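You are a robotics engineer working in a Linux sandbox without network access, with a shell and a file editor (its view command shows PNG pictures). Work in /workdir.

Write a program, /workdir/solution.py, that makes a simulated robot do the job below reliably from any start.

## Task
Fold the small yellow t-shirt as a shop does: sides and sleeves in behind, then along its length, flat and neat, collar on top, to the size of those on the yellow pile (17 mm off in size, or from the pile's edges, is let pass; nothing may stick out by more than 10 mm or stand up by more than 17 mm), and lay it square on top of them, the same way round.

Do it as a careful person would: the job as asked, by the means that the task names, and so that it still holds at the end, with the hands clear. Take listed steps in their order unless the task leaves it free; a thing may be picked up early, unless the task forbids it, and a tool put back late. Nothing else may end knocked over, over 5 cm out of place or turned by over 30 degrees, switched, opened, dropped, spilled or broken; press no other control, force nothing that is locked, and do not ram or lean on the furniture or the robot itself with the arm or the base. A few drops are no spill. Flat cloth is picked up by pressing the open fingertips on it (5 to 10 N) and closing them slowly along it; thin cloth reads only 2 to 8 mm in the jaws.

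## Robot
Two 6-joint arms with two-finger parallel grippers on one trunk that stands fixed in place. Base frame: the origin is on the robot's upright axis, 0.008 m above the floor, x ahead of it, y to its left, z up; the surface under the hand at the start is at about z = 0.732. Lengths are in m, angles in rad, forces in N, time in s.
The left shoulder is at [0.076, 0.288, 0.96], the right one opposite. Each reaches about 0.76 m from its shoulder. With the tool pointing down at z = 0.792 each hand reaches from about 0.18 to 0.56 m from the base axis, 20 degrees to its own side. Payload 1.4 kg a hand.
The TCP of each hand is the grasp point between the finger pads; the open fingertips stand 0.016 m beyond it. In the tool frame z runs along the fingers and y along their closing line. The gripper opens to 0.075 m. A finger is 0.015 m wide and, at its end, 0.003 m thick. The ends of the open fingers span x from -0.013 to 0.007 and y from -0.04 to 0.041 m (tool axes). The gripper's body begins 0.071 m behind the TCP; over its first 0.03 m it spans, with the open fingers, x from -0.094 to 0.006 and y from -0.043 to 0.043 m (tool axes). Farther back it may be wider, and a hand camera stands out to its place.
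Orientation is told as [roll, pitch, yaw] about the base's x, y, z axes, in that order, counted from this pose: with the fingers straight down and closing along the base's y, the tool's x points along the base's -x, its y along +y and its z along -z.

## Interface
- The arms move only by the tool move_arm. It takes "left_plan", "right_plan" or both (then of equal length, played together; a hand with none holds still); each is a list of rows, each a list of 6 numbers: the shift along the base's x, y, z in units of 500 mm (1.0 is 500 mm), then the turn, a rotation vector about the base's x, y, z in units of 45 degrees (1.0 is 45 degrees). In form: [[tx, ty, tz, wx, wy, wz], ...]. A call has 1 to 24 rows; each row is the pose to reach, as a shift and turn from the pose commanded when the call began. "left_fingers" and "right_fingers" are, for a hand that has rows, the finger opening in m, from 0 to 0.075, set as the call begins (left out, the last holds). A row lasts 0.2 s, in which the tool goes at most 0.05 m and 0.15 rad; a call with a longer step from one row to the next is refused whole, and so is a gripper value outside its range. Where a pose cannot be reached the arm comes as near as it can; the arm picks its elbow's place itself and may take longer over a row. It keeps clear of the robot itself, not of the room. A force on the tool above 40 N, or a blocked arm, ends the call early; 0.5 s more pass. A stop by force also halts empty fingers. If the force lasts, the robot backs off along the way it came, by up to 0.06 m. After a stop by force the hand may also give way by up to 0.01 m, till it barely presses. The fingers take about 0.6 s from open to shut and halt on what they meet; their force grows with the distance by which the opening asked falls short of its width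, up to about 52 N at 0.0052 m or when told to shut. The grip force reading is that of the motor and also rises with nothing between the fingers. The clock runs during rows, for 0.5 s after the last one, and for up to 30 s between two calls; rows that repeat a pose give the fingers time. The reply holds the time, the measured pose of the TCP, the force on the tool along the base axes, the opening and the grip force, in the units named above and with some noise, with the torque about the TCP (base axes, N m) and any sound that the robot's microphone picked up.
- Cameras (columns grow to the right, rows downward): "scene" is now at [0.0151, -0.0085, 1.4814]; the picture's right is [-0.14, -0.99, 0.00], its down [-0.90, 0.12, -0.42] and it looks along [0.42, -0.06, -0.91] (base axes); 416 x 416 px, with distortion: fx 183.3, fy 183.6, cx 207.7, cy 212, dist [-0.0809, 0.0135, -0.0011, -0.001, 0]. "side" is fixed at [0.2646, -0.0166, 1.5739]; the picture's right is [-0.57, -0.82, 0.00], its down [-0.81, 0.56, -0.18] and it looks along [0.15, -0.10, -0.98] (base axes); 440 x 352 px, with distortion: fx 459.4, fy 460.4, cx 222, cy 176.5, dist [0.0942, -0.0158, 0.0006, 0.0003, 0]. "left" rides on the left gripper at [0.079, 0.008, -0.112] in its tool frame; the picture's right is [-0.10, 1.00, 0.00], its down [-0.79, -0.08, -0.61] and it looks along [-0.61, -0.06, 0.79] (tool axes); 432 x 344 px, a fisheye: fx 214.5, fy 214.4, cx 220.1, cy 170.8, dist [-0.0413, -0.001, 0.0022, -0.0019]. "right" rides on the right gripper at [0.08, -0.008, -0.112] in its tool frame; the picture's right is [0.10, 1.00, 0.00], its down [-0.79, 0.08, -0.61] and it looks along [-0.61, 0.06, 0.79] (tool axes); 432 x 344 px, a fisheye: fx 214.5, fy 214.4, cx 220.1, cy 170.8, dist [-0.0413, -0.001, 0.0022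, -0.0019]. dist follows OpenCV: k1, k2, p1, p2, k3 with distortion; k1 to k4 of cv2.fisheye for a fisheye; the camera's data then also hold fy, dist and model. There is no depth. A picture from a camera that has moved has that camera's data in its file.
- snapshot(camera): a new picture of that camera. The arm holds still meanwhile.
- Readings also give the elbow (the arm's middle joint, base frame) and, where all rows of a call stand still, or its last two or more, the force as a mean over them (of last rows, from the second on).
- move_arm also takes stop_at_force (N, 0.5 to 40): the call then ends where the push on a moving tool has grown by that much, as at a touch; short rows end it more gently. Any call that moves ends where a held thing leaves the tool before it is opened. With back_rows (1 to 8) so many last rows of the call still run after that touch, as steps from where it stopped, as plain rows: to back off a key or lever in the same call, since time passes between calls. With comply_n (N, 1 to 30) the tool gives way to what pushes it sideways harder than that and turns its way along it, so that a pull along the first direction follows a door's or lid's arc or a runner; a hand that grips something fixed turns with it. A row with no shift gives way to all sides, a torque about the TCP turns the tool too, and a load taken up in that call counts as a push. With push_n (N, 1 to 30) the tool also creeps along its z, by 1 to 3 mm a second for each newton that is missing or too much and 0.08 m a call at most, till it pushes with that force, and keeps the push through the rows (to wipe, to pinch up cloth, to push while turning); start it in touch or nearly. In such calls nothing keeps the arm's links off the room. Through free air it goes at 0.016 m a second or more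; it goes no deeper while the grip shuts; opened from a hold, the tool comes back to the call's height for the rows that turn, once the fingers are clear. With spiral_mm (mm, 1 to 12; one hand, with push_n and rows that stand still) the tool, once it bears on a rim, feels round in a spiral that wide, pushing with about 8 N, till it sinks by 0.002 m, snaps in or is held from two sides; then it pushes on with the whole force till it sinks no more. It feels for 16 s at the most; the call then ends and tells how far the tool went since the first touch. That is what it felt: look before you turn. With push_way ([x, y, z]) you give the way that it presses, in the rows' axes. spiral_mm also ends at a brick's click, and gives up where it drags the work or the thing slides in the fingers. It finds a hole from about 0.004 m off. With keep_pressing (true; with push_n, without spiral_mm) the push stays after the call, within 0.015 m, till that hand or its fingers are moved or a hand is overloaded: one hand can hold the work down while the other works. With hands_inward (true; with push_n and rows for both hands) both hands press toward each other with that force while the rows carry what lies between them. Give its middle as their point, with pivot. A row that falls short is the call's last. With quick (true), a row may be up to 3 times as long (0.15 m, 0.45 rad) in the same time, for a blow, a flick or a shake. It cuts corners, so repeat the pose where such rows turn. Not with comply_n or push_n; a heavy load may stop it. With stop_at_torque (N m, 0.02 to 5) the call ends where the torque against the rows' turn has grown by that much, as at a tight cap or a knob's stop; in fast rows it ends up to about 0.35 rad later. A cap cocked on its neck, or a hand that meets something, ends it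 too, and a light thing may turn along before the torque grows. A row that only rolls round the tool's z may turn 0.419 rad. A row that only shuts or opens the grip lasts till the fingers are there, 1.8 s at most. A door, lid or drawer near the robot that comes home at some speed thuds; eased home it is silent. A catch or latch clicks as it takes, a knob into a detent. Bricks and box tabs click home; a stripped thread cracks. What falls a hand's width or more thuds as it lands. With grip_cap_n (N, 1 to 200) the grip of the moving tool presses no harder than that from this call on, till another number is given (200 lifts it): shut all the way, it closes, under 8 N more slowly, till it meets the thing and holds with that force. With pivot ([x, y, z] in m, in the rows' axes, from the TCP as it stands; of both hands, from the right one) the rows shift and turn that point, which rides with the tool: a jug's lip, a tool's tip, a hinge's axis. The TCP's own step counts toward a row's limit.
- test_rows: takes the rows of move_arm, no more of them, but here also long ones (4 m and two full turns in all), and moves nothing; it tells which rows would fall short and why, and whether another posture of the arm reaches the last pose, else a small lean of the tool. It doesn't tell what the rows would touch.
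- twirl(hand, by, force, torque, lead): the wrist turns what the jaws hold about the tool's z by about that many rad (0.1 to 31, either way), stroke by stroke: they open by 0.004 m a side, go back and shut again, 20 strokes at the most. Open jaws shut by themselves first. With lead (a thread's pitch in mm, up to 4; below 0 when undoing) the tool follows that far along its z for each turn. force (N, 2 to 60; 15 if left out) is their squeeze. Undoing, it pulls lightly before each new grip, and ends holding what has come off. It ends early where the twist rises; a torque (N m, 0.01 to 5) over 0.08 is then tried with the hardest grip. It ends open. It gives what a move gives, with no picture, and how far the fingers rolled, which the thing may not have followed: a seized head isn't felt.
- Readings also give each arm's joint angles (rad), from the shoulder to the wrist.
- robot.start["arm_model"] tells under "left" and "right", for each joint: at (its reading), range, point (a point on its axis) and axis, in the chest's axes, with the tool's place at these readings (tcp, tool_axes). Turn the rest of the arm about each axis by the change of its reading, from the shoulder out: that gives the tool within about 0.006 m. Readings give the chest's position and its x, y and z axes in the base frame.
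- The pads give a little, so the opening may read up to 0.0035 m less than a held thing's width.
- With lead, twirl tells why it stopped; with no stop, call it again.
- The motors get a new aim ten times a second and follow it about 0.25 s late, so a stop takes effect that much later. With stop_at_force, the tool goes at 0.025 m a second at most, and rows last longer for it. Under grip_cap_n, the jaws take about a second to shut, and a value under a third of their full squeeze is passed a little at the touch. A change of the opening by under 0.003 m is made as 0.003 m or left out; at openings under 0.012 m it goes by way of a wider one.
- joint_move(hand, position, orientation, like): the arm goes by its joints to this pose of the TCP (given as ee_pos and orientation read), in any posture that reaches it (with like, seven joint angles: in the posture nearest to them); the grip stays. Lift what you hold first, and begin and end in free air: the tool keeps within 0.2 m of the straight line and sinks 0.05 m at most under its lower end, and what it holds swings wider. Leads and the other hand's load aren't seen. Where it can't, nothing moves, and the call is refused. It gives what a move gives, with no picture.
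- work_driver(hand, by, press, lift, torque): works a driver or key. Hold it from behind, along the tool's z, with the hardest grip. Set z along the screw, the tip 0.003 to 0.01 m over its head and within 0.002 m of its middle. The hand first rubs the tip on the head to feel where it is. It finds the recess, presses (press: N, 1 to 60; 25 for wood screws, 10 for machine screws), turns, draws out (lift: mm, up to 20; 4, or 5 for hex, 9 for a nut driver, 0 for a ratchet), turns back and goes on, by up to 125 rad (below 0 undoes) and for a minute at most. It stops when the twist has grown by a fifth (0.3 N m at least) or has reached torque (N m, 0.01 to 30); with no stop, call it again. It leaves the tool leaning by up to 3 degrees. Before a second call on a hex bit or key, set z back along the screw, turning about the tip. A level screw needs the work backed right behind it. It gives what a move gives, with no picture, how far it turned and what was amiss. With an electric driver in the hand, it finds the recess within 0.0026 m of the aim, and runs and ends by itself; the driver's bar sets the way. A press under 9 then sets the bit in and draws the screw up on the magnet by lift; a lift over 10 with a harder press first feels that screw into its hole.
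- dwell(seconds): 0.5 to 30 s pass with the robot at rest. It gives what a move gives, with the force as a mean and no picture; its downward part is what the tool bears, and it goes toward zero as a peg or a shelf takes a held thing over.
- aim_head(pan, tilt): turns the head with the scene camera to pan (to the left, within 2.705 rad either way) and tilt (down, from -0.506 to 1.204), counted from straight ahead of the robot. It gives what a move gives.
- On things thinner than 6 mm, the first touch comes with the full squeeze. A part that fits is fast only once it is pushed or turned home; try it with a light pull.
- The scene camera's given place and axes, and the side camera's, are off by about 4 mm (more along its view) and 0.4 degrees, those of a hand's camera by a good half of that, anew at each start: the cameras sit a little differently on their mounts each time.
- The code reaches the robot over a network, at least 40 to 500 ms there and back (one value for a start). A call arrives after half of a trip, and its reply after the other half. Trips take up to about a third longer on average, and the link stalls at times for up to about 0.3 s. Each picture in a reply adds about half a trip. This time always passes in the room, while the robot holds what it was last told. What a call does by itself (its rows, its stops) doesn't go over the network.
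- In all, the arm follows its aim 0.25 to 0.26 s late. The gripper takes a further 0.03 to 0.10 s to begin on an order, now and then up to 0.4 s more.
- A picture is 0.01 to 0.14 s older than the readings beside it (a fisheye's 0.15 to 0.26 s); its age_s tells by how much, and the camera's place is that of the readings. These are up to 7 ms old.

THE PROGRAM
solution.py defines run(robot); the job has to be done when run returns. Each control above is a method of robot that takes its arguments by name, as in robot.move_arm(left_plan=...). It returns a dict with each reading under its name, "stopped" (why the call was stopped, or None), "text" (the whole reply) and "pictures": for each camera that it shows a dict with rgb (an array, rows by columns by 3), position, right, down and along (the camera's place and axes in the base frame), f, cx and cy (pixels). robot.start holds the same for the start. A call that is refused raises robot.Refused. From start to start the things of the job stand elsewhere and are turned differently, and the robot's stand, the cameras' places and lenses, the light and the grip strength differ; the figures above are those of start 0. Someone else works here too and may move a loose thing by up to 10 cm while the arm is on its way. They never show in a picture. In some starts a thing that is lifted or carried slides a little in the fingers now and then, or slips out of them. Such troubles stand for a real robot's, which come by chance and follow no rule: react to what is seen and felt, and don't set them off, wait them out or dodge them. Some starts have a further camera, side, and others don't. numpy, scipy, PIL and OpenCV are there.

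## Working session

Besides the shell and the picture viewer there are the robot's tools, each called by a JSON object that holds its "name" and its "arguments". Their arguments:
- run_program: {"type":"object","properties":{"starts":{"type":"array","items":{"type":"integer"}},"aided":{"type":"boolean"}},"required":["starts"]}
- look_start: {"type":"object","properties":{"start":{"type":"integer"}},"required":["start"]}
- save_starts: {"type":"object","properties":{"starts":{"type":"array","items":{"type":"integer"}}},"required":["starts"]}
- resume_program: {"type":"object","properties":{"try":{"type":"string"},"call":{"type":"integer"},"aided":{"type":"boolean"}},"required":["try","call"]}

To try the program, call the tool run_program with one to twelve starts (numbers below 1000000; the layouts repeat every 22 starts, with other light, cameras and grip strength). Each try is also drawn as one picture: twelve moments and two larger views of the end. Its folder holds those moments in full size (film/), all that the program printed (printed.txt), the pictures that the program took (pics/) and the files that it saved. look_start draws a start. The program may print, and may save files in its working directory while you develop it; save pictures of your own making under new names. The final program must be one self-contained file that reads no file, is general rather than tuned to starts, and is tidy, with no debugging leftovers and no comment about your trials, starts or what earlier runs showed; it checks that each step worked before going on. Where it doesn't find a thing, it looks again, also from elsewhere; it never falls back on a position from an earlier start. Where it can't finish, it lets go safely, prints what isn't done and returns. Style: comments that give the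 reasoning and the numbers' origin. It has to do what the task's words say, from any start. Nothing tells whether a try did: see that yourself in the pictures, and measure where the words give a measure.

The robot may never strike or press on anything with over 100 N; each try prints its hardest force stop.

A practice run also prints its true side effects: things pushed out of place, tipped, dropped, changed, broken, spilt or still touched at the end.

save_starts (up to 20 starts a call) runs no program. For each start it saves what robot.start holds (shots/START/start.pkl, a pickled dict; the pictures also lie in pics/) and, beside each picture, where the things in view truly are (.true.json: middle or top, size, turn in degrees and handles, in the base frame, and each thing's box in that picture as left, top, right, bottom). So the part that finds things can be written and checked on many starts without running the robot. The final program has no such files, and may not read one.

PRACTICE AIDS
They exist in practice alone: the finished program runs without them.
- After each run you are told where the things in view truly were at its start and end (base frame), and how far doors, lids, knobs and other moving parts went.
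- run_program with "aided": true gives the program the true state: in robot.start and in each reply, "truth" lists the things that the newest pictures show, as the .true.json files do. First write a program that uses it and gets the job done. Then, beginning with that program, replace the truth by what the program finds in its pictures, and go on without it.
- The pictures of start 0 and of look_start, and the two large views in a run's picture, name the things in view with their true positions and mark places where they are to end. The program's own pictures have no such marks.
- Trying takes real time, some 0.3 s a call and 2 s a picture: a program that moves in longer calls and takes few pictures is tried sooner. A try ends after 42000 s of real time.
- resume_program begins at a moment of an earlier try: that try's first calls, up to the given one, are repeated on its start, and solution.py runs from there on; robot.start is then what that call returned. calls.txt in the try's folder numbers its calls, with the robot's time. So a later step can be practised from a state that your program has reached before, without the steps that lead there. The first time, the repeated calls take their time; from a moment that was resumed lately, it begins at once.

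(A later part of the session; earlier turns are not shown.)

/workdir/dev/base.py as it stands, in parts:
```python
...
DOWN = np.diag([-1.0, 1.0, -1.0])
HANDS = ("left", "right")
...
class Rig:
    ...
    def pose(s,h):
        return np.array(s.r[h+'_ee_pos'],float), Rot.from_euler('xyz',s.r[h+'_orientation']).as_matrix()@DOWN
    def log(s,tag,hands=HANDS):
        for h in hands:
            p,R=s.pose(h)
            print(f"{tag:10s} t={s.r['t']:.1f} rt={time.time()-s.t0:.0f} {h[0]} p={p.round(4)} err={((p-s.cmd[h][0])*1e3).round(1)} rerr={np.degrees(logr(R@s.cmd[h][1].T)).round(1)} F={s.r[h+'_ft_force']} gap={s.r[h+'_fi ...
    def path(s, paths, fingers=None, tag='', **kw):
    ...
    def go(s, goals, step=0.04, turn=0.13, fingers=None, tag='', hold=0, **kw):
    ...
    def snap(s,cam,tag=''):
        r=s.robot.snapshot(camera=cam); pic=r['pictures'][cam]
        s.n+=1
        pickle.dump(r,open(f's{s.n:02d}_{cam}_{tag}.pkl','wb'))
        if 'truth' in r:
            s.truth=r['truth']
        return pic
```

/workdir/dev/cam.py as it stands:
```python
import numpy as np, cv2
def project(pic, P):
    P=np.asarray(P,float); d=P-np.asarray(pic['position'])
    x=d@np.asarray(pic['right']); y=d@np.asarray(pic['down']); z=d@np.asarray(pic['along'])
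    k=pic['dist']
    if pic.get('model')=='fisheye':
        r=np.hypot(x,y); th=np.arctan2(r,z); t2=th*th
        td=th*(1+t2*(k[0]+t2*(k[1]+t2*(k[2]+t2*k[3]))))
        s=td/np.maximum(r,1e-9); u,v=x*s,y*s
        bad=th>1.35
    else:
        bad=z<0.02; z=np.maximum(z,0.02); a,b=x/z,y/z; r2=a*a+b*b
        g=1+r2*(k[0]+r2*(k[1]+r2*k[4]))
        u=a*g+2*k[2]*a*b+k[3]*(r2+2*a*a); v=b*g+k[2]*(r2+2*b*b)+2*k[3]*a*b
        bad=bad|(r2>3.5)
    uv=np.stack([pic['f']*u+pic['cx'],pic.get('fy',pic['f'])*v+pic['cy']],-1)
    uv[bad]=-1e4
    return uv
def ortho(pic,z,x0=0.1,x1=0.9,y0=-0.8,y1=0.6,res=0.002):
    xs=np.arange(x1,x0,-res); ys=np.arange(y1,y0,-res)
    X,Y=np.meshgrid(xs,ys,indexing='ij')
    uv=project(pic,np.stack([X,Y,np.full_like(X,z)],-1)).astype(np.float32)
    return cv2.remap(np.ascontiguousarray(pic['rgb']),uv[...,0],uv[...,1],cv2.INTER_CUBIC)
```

View /tmp/a.png

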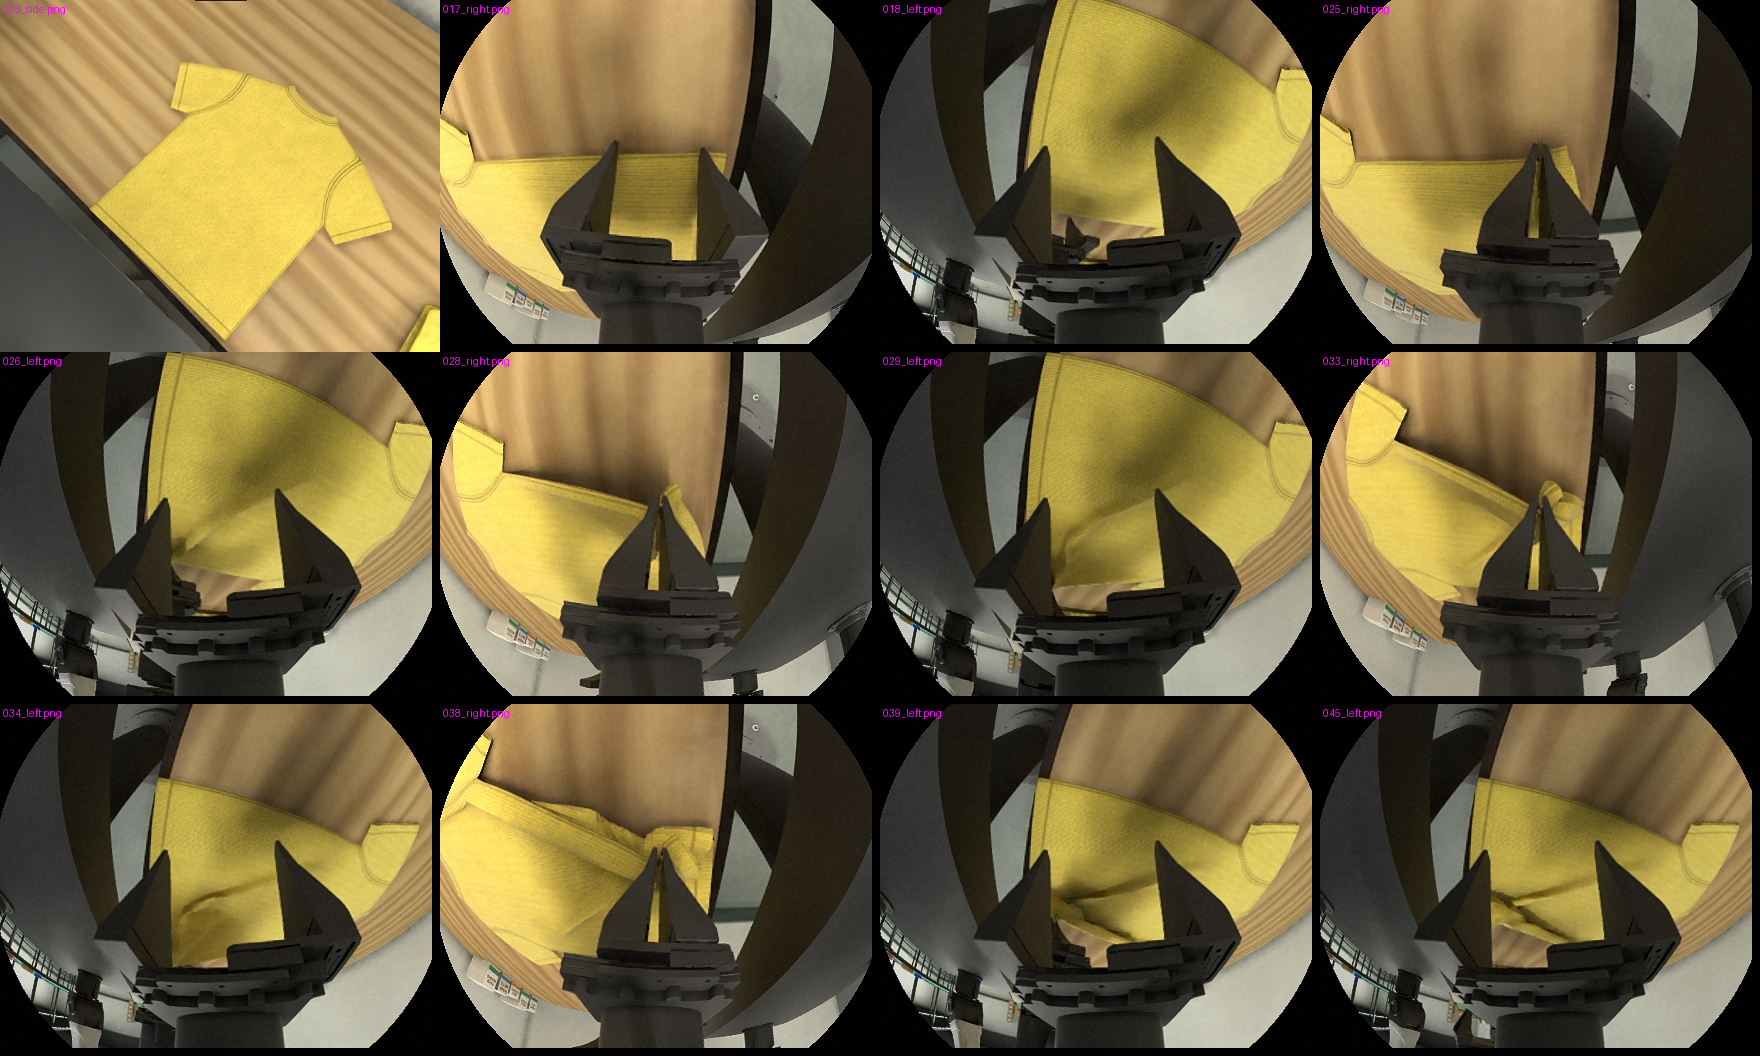

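```bash
cd /workdir && cat > dev/tmpl.py <<'EOF'
import sys; sys.path.insert(0,'/workdir/dev')
from cam import *
import pickle, json
from PIL import Image
r=pickle.load(open('runs/004_start4/s02_side_.pkl','rb')); pic=r['pictures']['side']
c=np.array(r['truth'][0]['own_corners']); o=(c[0]+c[1])/2; v=(c[1]-c[0]+c[2]-c[3]); v[2]=0; v/=np.linalg.norm(v); u=np.array([v[1],-v[0],0])
print([( ((p-o)@u).round(4), ((p-o)@v).round(4)) for p in list(c)+[np.array(r['truth'][0]['neck'])]])
res=0.0007
U,V=np.meshgrid(np.arange(0.49,-0.035,-res),np.arange(0.28,-0.28,-res),indexing='ij')
uv=project(pic,o+U[...,None]*u+V[...,None]*v).astype(np.float32)
im=cv2.remap(pic['rgb'],uv[...,0],uv[...,1],cv2.INTER_CUBIC)
f=im.astype(float); y=(f[...,1]-f[...,2])/(f.sum(-1)+1)-1.0*(f[...,0]-f[...,1])/(f.sum(-1)+1)
m=(cv2.GaussianBlur(y,(0,0),1.5)>0.11).astype(np.uint8)
cs,_=cv2.findContours(m,cv2.RETR_EXTERNAL,cv2.CHAIN_APPROX_NONE); cc=max(cs,key=len)
for p in cv2.approxPolyDP(cc,2.5,True)[:,0]: print(round(0.49-p[1]*res,4),round(0.28-p[0]*res,4))
# pile from the hand cameras
ims=[]
for s in (4,16,18,3):
    d=pickle.load(open(f'shots/{s}/start.pkl','rb')); t=json.load(open(f'shots/{s}/pics/000_scene.true.json'))['things'][1]
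    a=np.radians(t['yaw']+90); u=np.array([np.cos(a),np.sin(a),0]); v=np.array([-u[1],u[0],0]); o=np.array(t['centre'])+[0,0,0.009]
    U,V=np.meshgrid(np.linspace(.15,-.15,375),np.linspace(.15,-.15,375),indexing='ij')
    pic=d['pictures']['scene' if s in(16,18) else 'right']
    uv=project(pic,o+U[...,None]*u+V[...,None]*v).astype(np.float32)
    i2=cv2.remap(pic['rgb'],uv[...,0],uv[...,1],cv2.INTER_CUBIC)
    cv2.rectangle(i2,(187-118,187-143),(187+118,187+143),(255,0,0),1); ims.append(i2)
Image.fromarray(np.hstack([im[:750],np.vstack([np.hstack(ims[:2]),np.hstack(ims[2:])])])).save('/tmp/a.png')
EOF
python3 dev/tmpl.py
```

```text
[(np.float64(-0.0001), np.float64(-0.1665)), (np.float64(0.0001), np.float64(0.1665)), (np.float64(0.3455), np.float64(0.2516)), (np.float64(0.3457), np.float64(-0.2525)), (np.float64(0.4346), np.float64(-0.0007))]
0.3416 -0.259
0.3521 -0.2464
0.3927 -0.1764
0.406 -0.1498
0.4375 -0.0707
0.4501 -0.0553
0.4382 -0.0301
0.4347 0.0028
0.4389 0.0315
0.4494 0.0539
0.4361 0.0728
0.3983 0.1659
0.3479 0.2506
0.3395 0.2583
0.3325 0.259
0.2527 0.2086
0.2485 0.2002
0.2611 0.1701
0.2555 0.1673
0.0035 0.1687
-0.0021 0.1666
-0.0042 0.1631
-0.0049 0.1043
-0.0014 0.0399
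-0.0021 -0.1638
0.0021 -0.1666
0.2569 -0.168
0.2604 -0.1722
0.2492 -0.1974
0.2485 -0.2058
0.3304 -0.259
```

View /tmp/a.png

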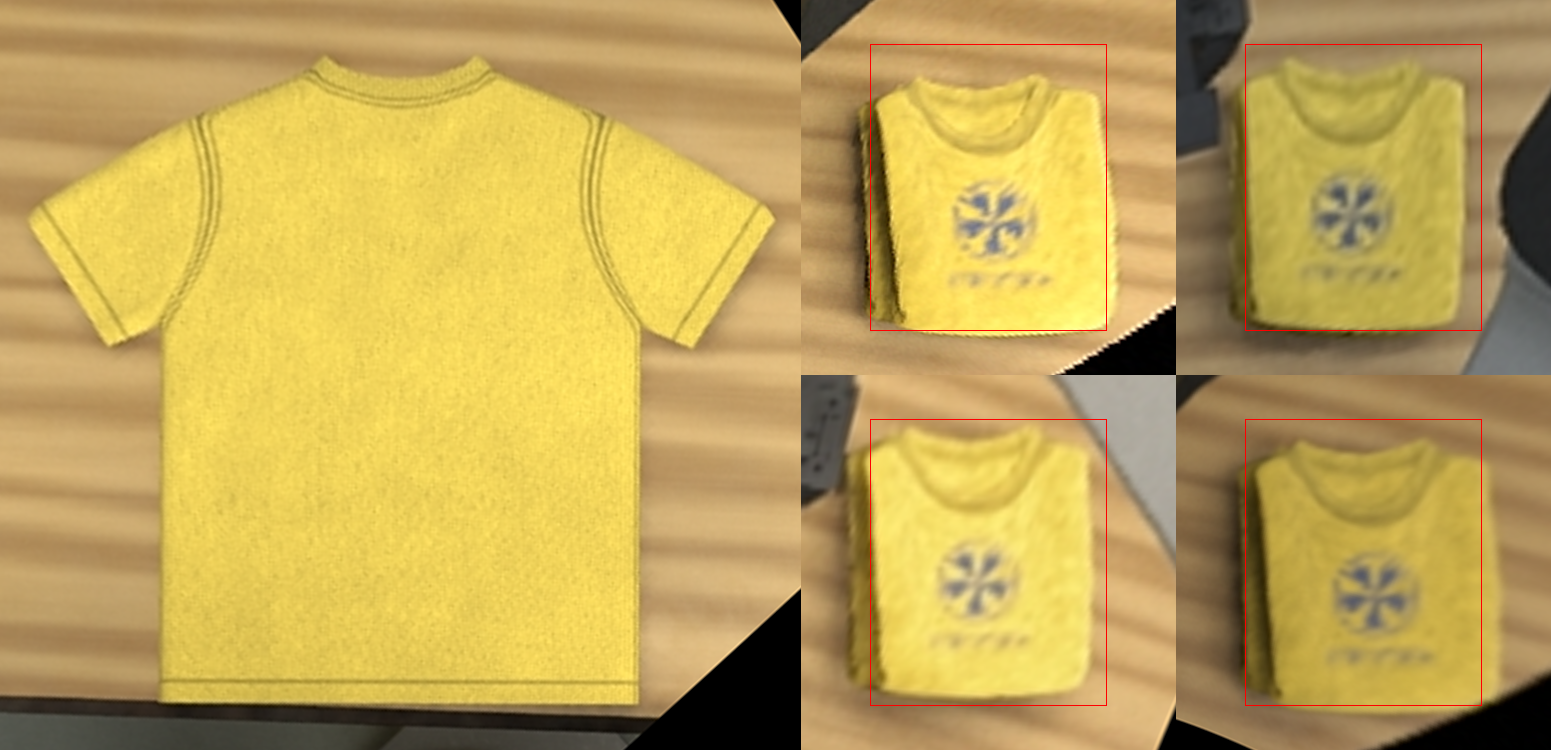

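{"name": "save_starts", "arguments": {"starts": [26,48,70,92,114,136,41,63,85,107,129]}}

```text
shots/26: start.pkl, pics/000_scene.true.json, pics/000_right.true.json, pics/000_left.true.json, pics/000_side.true.json
shots/48: start.pkl, pics/000_scene.true.json, pics/000_right.true.json, pics/000_left.true.json, pics/000_side.true.json
shots/70: start.pkl, pics/000_scene.true.json, pics/000_right.true.json, pics/000_left.true.json, pics/000_side.true.json
shots/92: start.pkl, pics/000_scene.true.json, pics/000_right.true.json, pics/000_left.true.json, pics/000_side.true.json
shots/114: start.pkl, pics/000_scene.true.json, pics/000_right.true.json, pics/000_left.true.json, pics/000_side.true.json
shots/136: start.pkl, pics/000_scene.true.json, pics/000_right.true.json, pics/000_left.true.json, pics/000_side.true.json
shots/41: start.pkl, pics/000_scene.true.json, pics/000_right.true.json, pics/000_left.true.json, pics/000_side.true.json
shots/63: start.pkl, pics/000_scene.true.json, pics/000_right.true.json, pics/000_left.true.json, pics/000_side.true.json
shots/85: start.pkl, pics/000_scene.true.json, pics/000_right.true.json, pics/000_left.true.json, pics/000_side.true.json
shots/107: start.pkl, pics/000_scene.true.json, pics/000_right.true.json, pics/000_left.true.json, pics/000_side.true.json
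shots/129: start.pkl, pics/000_scene.true.json, pics/000_right.true.json, pics/000_left.true.json, pics/000_side.true.json
```

```bash
cd /workdir && cat > dev/col.py <<'EOF'
import sys; sys.path.insert(0,'/workdir/dev')
from cam import *
import pickle, json, glob
from scipy.optimize import least_squares
from scipy.spatial.transform import Rotation as Rot
from scipy.ndimage import map_coordinates
HALF=[(-0.002,0.167),(0.259,0.168),(0.247,0.204),(0.338,0.262),(0.352,0.246),(0.393,0.176),(0.406,0.149),(0.437,0.071),(0.451,0.054),(0.438,0.031),(0.4345,0.0)]
POLY=np.array(HALF+[(u,-v) for u,v in HALF[-2::-1]])
def samples(poly,step=0.008):
    P=[];N=[]
    for a,b in zip(poly,np.roll(poly,-1,0)):
        L=np.linalg.norm(b-a); n=max(1,int(L/step)); d=(b-a)/L
        for k in range(n): P.append(a+(b-a)*(k+.5)/n); N.append([-d[1],d[0]])
    return np.array(P),np.array(N)
def yel(rgb):
    f=np.log(cv2.GaussianBlur(rgb.astype(np.float32),(0,0),0.6)+12)
    return 2*f[...,1]-f[...,0]-f[...,2]
def frame(t):
    c=np.array(t['own_corners']); o=(c[0]+c[1])/2; v=(c[1]-c[0]+c[2]-c[3]); v[2]=0; v/=np.linalg.norm(v); u=np.array([v[1],-v[0],0]); return o,u,v
def moved(pic,x,piv):
    R=Rot.from_rotvec(x[3:]).as_matrix(); q=dict(pic)
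    q['position']=piv+R@(pic['position']-piv)+x[:3]
    for k in('right','down','along'): q[k]=R@pic[k]
    return q
def fitcam(pic,t,piv):
    o,u,v=frame(t); P,N=samples(POLY); P3=o+P[:,:1]*u+P[:,1:]*v; N3=N[:,:1]*u+N[:,1:]*v
    Y=yel(pic['rgb']); hi=np.percentile(Y,96); 
    f=np.log(pic['rgb'].astype(np.float32)+12); rb=f[...,0]-f[...,2]
    wood=np.median(Y[(rb>0.4)&(Y<hi*0.6)]); th=(hi+wood)/2
    x=np.zeros(6)
    for rng in (30,30,20,12,6,4,4):
        q=moved(pic,x,piv); a=project(q,P3); tg=project(q,P3+0.001*np.cross([0,0,1],N3))-a; n=np.stack([-tg[:,1],tg[:,0]],1); n/=np.linalg.norm(n,axis=1)[:,None]+1e-9
        n*=np.sign(((project(q,P3+0.001*N3)-a)*n).sum(1))[:,None]
        s=np.arange(-rng,rng+.1,0.5); pts=a[:,None]+s[None,:,None]*n[:,None]
        y=map_coordinates(Y,[pts[...,1],pts[...,0]],order=1,cval=np.nan)-th
        cr=(y[:,:-1]>0)&(y[:,1:]<=0); cost=np.where(cr,abs(s[:-1]),1e9); k=cost.argmin(1); i=np.arange(len(k)); ok=cost[i,k]<1e8
        d=s[k]+0.5*y[i,k]/(y[i,k]-y[i,k+1]+1e-9); e=a+d[:,None]*n; out=np.nan_to_num(e+3*n)
        ok&=map_coordinates(rb,[out[:,1],out[:,0]],order=1)>0.35
        r=least_squares(lambda x:((project(moved(pic,x,piv),P3[ok])-e[ok])*n[ok]).sum(1),x,loss='soft_l1',f_scale=max(0.5,rng/10)); x=r.x
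    return x,ok.sum(),np.median(abs(r.fun)),hi,wood
if __name__=='__main__':
  np.set_printoptions(suppress=True,linewidth=200)
  for s in range(0,14):
    d=pickle.load(open(f'shots/{s}/start.pkl','rb')); t=json.load(open(f'shots/{s}/pics/000_scene.true.json'))['things'][0]
    for h in('left','right'):
        x,n,r,hi,w=fitcam(d['pictures'][h],t,np.array(d[h+'_ee_pos'])); print(s,h,(x[:3]*1e3).round(1),np.degrees(x[3:]).round(1),n,round(r,2),round(hi,2),round(w,2))
  t=json.load(open(f'shots/4/pics/000_scene.true.json'))['things'][0]
  for f in sorted(glob.glob('runs/004_start4/s0[3-6]*.pkl')):
    d=pickle.load(open(f,'rb')); h=list(d['pictures'])[0]; pic=d['pictures'][h]
    print(list(d.keys()))
    piv=pic['position']+0.137*pic['along']
    x,n,r,hi,w=fitcam(pic,t,piv); print(f,(x[:3]*1e3).round(1),np.degrees(x[3:]).round(1),n,round(r,2))
EOF
python3 dev/col.py
```

```text
0 left [-4.9  8.9  6.1] [1.7 3.7 2.2] 172 0.16 0.63 0.14
0 right [ 1.9 -0.6  3.6] [ 1.6 -0.2  0.8] 183 0.15 0.62 0.13
1 left [-0.4  2.7  0.6] [ 1.1  0.8 -1.7] 155 0.13 0.62 0.13
1 right [-4.2  5.1  3. ] [ 0.3 -1.5  0.5] 177 0.12 0.63 0.16
2 left [-2.4 -0.5  2.2] [ 0.8 -0.9  0. ] 180 0.19 0.64 0.16
2 right [ 2.3 -3.5  0.8] [-2.3  0.3 -2.3] 177 0.13 0.63 0.15
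3 left [-4.   2.2  0.9] [ 3.  -0.3 -2. ] 149 0.1 0.62 0.14
3 right [-1.   1.8  0.1] [ 1.8 -2.2 -0.1] 184 0.17 0.66 0.17
4 left [ 5.1 15.8 -0.3] [5.6 2.8 0.1] 152 0.13 0.68 0.22
4 right [-5.4  3.5  5.6] [ 1.6 -4.  -0.2] 179 0.17 0.68 0.21
5 left [1.3 3.4 1.4] [2.1 0.5 1.9] 143 0.15 0.66 0.19
5 right [ 1.4 -1.   1.3] [-0.9 -0.8 -0.8] 144 0.22 0.67 0.19
6 left [-4.4  2.1  4.5] [-0.4 -2.3  1.3] 159 0.15 0.65 0.2
6 right [-2.6  7.4 -1.8] [ 1.2 -3.8 -0.7] 160 0.13 0.62 0.2
7 left [-2.8 -5.3  4.6] [-2.1 -3.6  1.5] 164 0.17 0.64 0.17
7 right [ 3.2 -1.8 -1.3] [-2.1 -0.8 -2.3] 180 0.16 0.59 0.11
8 left [0.6 8.1 1.3] [2.  2.2 4.6] 186 0.18 0.66 0.17
8 right [-1.5 -3.4  0. ] [0.  1.3 0.6] 153 0.1 0.65 0.17
9 left [-4.   3.8  4. ] [-0.7  1.2  0.8] 134 0.17 0.62 0.13
9 right [-3.9  0.1  6.6] [ 1.1 -0.7 -0.1] 149 0.16 0.64 0.16
10 left [-3.7  5.6  5.7] [-0.8  4.1 -0.5] 135 0.12 0.64 0.17
10 right [-5.4  5.4  6.8] [ 1.3 -1.4  1.5] 163 0.12 0.6 0.15
11 left [-6.7 -3.3  4.1] [-0.8  0.4 -3.3] 142 0.1 0.63 0.15
11 right [ 2.6 -5.2  0.4] [-1.6  2.8 -1.1] 183 0.22 0.64 0.14
12 left [-2.9  1.4 -2.5] [ 0.5 -2.6 -1. ] 158 0.14 0.69 0.23
12 right [-4.2  0.7  6.9] [ 0.8 -1.6  1.4] 179 0.16 0.67 0.2
13 left [-11.  -17.9   3.8] [-4.2 -3.  -2. ] 141 0.09 0.61 0.14
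13 right [-1.5 -6.4  4.4] [-2.   4.3  0.3] 174 0.1 0.64 0.17
['stopped', 'text', 'taken', 'truth', 'pictures']
runs/004_start4/s03_right_.pkl [-6.3  3.6  4.1] [ 3.1 -2.9 -0.3] 145 0.35
['stopped', 'text', 'taken', 'truth', 'pictures']
runs/004_start4/s04_left_.pkl [ 5.2 20.9 -7.7] [5.2 2.1 0.3] 115 0.15
['stopped', 'text', 'taken', 'truth', 'pictures']
runs/004_start4/s05_right_.pkl [-19.    0.7  11.7] [ 2.  -3.4 -0.7] 115 0.37
['stopped', 'text', 'taken', 'truth', 'pictures']
runs/004_start4/s06_left_.pkl [ 5.3 20.9 -7.3] [5.3 2.2 0.3] 118 0.18
```

```bash
cd /workdir && cat > dev/kin.py <<'EOF'

SIDE = {"left": 1.0, "right": -1.0}
LO = np.array([-2.5, -1.5359, 0.0349, -1.5359, -1.5359, -2.0595])
HI = np.array([2.5, 2.0595, 3.0543, 1.5359, 1.5359, 2.0595])
FLANGE = np.array([[0, 0, 1.0], [0, 1.0, 0], [-1.0, 0, 0]])
def rx(a): c,s=np.cos(a),np.sin(a); return np.array([[1,0,0],[0,c,-s],[0,s,c]])
def ry(a): c,s=np.cos(a),np.sin(a); return np.array([[c,0,s],[0,1,0],[-s,0,c]])
def rz(a): c,s=np.cos(a),np.sin(a); return np.array([[c,-s,0],[s,c,0],[0,0,1]])
def own_angles(h, j):
    s=SIDE[h]
    return np.array([-s*j[0], j[1], j[3], j[4], s*(j[5]-np.pi/2), -s*j[6]])
def chain(h,q):
    p0=np.array([0.06,0.3*SIDE[h],0.96]); R0=rz(q[0])
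    p1=p0+R0@[0.02,0,0]; R1=R0@ry(q[1])
    p2=p1+R1@[0,0,0.264]; R2=R1@ry(q[2]-np.pi/2)
    p3=p2+R2@[0.245,0,0.06]; R3=R2@ry(q[3])
    p4=p3+R3@[0.074,0,0]; R4=R3@rz(q[4]); R5=R4@rx(q[5])
    tcp=p4+R5@[0.1663,0,-0.044]
    return np.array([p0,p1,p2,p3,p4,p4]), np.array([R0[:,2],R0[:,1],R0[:,1],R0[:,1],R3[:,2],R4[:,0]]), tcp, R5@FLANGE
def fk(h,q): return chain(h,q)[2:]
def ik(h,p,R):
    """joint angles and the smallest margin (rad) to a limit; <0 unreachable"""
    w=np.asarray(p)-0.1663*R[:,2]-0.044*R[:,0]-[0.06,0.3*SIDE[h],0.96]
    a=np.arctan2(w[1],w[0]); M=rz(-a)@R@FLANGE.T
    psi=np.arcsin(np.clip(M[1,0],-1,1)); phi=np.arctan2(-M[2,0],M[0,0])
    roll=np.arctan2(-M[1,2],M[1,1])
    x=np.hypot(w[0],w[1])-0.02-0.074*np.cos(phi); z=w[2]+0.074*np.sin(phi)
    l1,l2,b=0.264,0.25224,0.24017; d=np.hypot(x,z)
    c=(d*d-l1*l1-l2*l2)/(2*l1*l2); e=np.arccos(np.clip(c,-1,1))
    q1=np.arctan2(x,z)-np.arctan2(l2*np.sin(e),l1+l2*np.cos(e)); q2=e+b
    q=np.array([a,q1,q2,phi-(q1+q2-np.pi/2),psi,roll])
    return q, min((q-LO).min(),(HI-q).min(),(l1+l2-d)*10)
EOF
cat > dev/e2.py <<'EOF'
def run(robot):
    g=Rig(robot)
    import os; print(os.getcwd(), time.time())
    sh=[t for t in robot.start['truth'] if 'small' in t['name']][0]
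    c=np.array(sh['centre'])
    data=[]
    rng=np.random.default_rng(1)
    park={'left':([0.2,0.55,0.98],rz(0.9)@DOWN),'right':([0.15,-0.6,0.98],rz(-1.0)@DOWN)}
    g.go(park,tag='park')
    scene=[g.snap('scene')]
    for pan,tilt in ((-0.6,1.0),(0.3,0.9),(0,1.2),(-0.3,0.8)):
        robot.aim_head(pan=pan,tilt=tilt); scene.append(g.snap('scene'))
    for h in HANDS:
        n=0
        while n<22:
            p=c+[rng.uniform(-0.25,0.15),SIDE[h]*rng.uniform(-0.15,0.3),rng.uniform(0.11,0.22)]
            az=np.arctan2(p[1]-0.3*SIDE[h],p[0]-0.06)
            R=rz(az)@ry(-rng.uniform(-0.1,0.6))@rx(rng.uniform(-0.4,0.4))@rz(rng.uniform(-1.6,1.6))@DOWN
            q,m=ik(h,p,R)
            if m<0.15 or p[0]<0.22: continue
            cam=p+R@[0.079,0,-0.112]; d=(c-cam)/np.linalg.norm(c-cam)
            if d@(R@[-0.3,0,0.95])<0.8: continue
            q0,_=ik(h,*g.cmd[h]); k=int(max(abs(q-q0).sum()/0.14,abs(q-q0)[:3].sum()/0.08))+1
            P=[fk(h,q0+(q-q0)*i/k) for i in range(1,k+1)]
            if min(x[0][2] for x in P)<c[2]+0.1: continue
            g.path({h:P+P[-1:]},tag='cal'); n+=1
            if g.r['stopped']: g.cmd={h:g.pose(h) for h in HANDS}
            pic=robot.snapshot(camera=h)['pictures'][h]
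            data.append((h,{k:v for k,v in g.r.items() if k!='pictures'},pic,q))
        q,_=ik(h,*park[h]); q0,_=ik(h,*g.cmd[h]); k=int(max(abs(q-q0).sum()/0.14,abs(q-q0)[:3].sum()/0.08))+1
        g.path({h:[fk(h,q0+(q-q0)*i/k) for i in range(1,k+1)]},tag='park')
    pickle.dump((robot.start['truth'],scene,data),open('cal.pkl','wb'))
    print(robot.test_rows(left_plan=[[0,-1.0,-0.2,0,0,-2]],right_plan=[[0.2,1.1,-0.2,0,0,2]]))
    print(time.time())
EOF
cat dev/base.py dev/kin.py dev/e2.py > solution.py
python3 -c "
from solution import *
d=pickle.load(open('shots/0/start.pkl','rb'))
for h in HANDS:
    q=own_angles(h,d[h+'_joint angles']); p,R=fk(h,q); print(p,d[h+'_ee_pos'],Rot.from_matrix(R@DOWN).as_euler('xyz'),d[h+'_orientation'],ik(h,p,R),q)
q=own_angles('right',[0.654, 0.339, 0.0, 2.454, 0.389, 1.555, -0.745]);p,R=fk('right',q);print(p,Rot.from_matrix(R@DOWN).as_euler('xyz'))
q=own_angles('left',[0.92, 0.244, 0.0, 2.073, 0.553, 1.48, -0.26]);p,R=fk('left',q);print(p,Rot.from_matrix(R@DOWN).as_euler('xyz'),ik('left',p,R),q)
"
```

```text
[0.3242489  0.08178708 0.94412358] [0.3241, 0.0816, 0.9442] [-0.00771593 -0.00263289 -0.00100565] [-0.009, -0.004, -0.003] (array([-0.614     ,  0.40699986,  1.47499918,  1.25300096, -0.00479633,
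       -0.613     ]), np.float64(0.282899040438638)) [-0.614       0.407       1.475       1.253      -0.00479633 -0.613     ]
[ 0.33013342 -0.21569653  0.96492813] [0.3304, -0.2158, 0.9652] [0.00453365 0.00161763 0.00200269] [0.005, 0.0, 0.002] (array([0.26      , 0.20399987, 1.65999915, 1.27800099, 0.00479633,
       0.258     ]), np.float64(0.2578990131802563)) [0.26       0.204      1.66       1.278      0.00479633 0.258     ]
[ 0.23990287 -0.19637012  0.759958  ] [0.03900624 0.01899573 1.39905134]
[0.25567463 0.03673244 0.8506898 ] [-0.01609895 -0.28557072 -1.19010004] (array([-0.92      ,  0.24399986,  2.07299909,  0.55300104, -0.09079633,
        0.26      ]), np.float64(0.9813009081353568)) [-0.92        0.244       2.073       0.553      -0.09079633  0.26      ]
```

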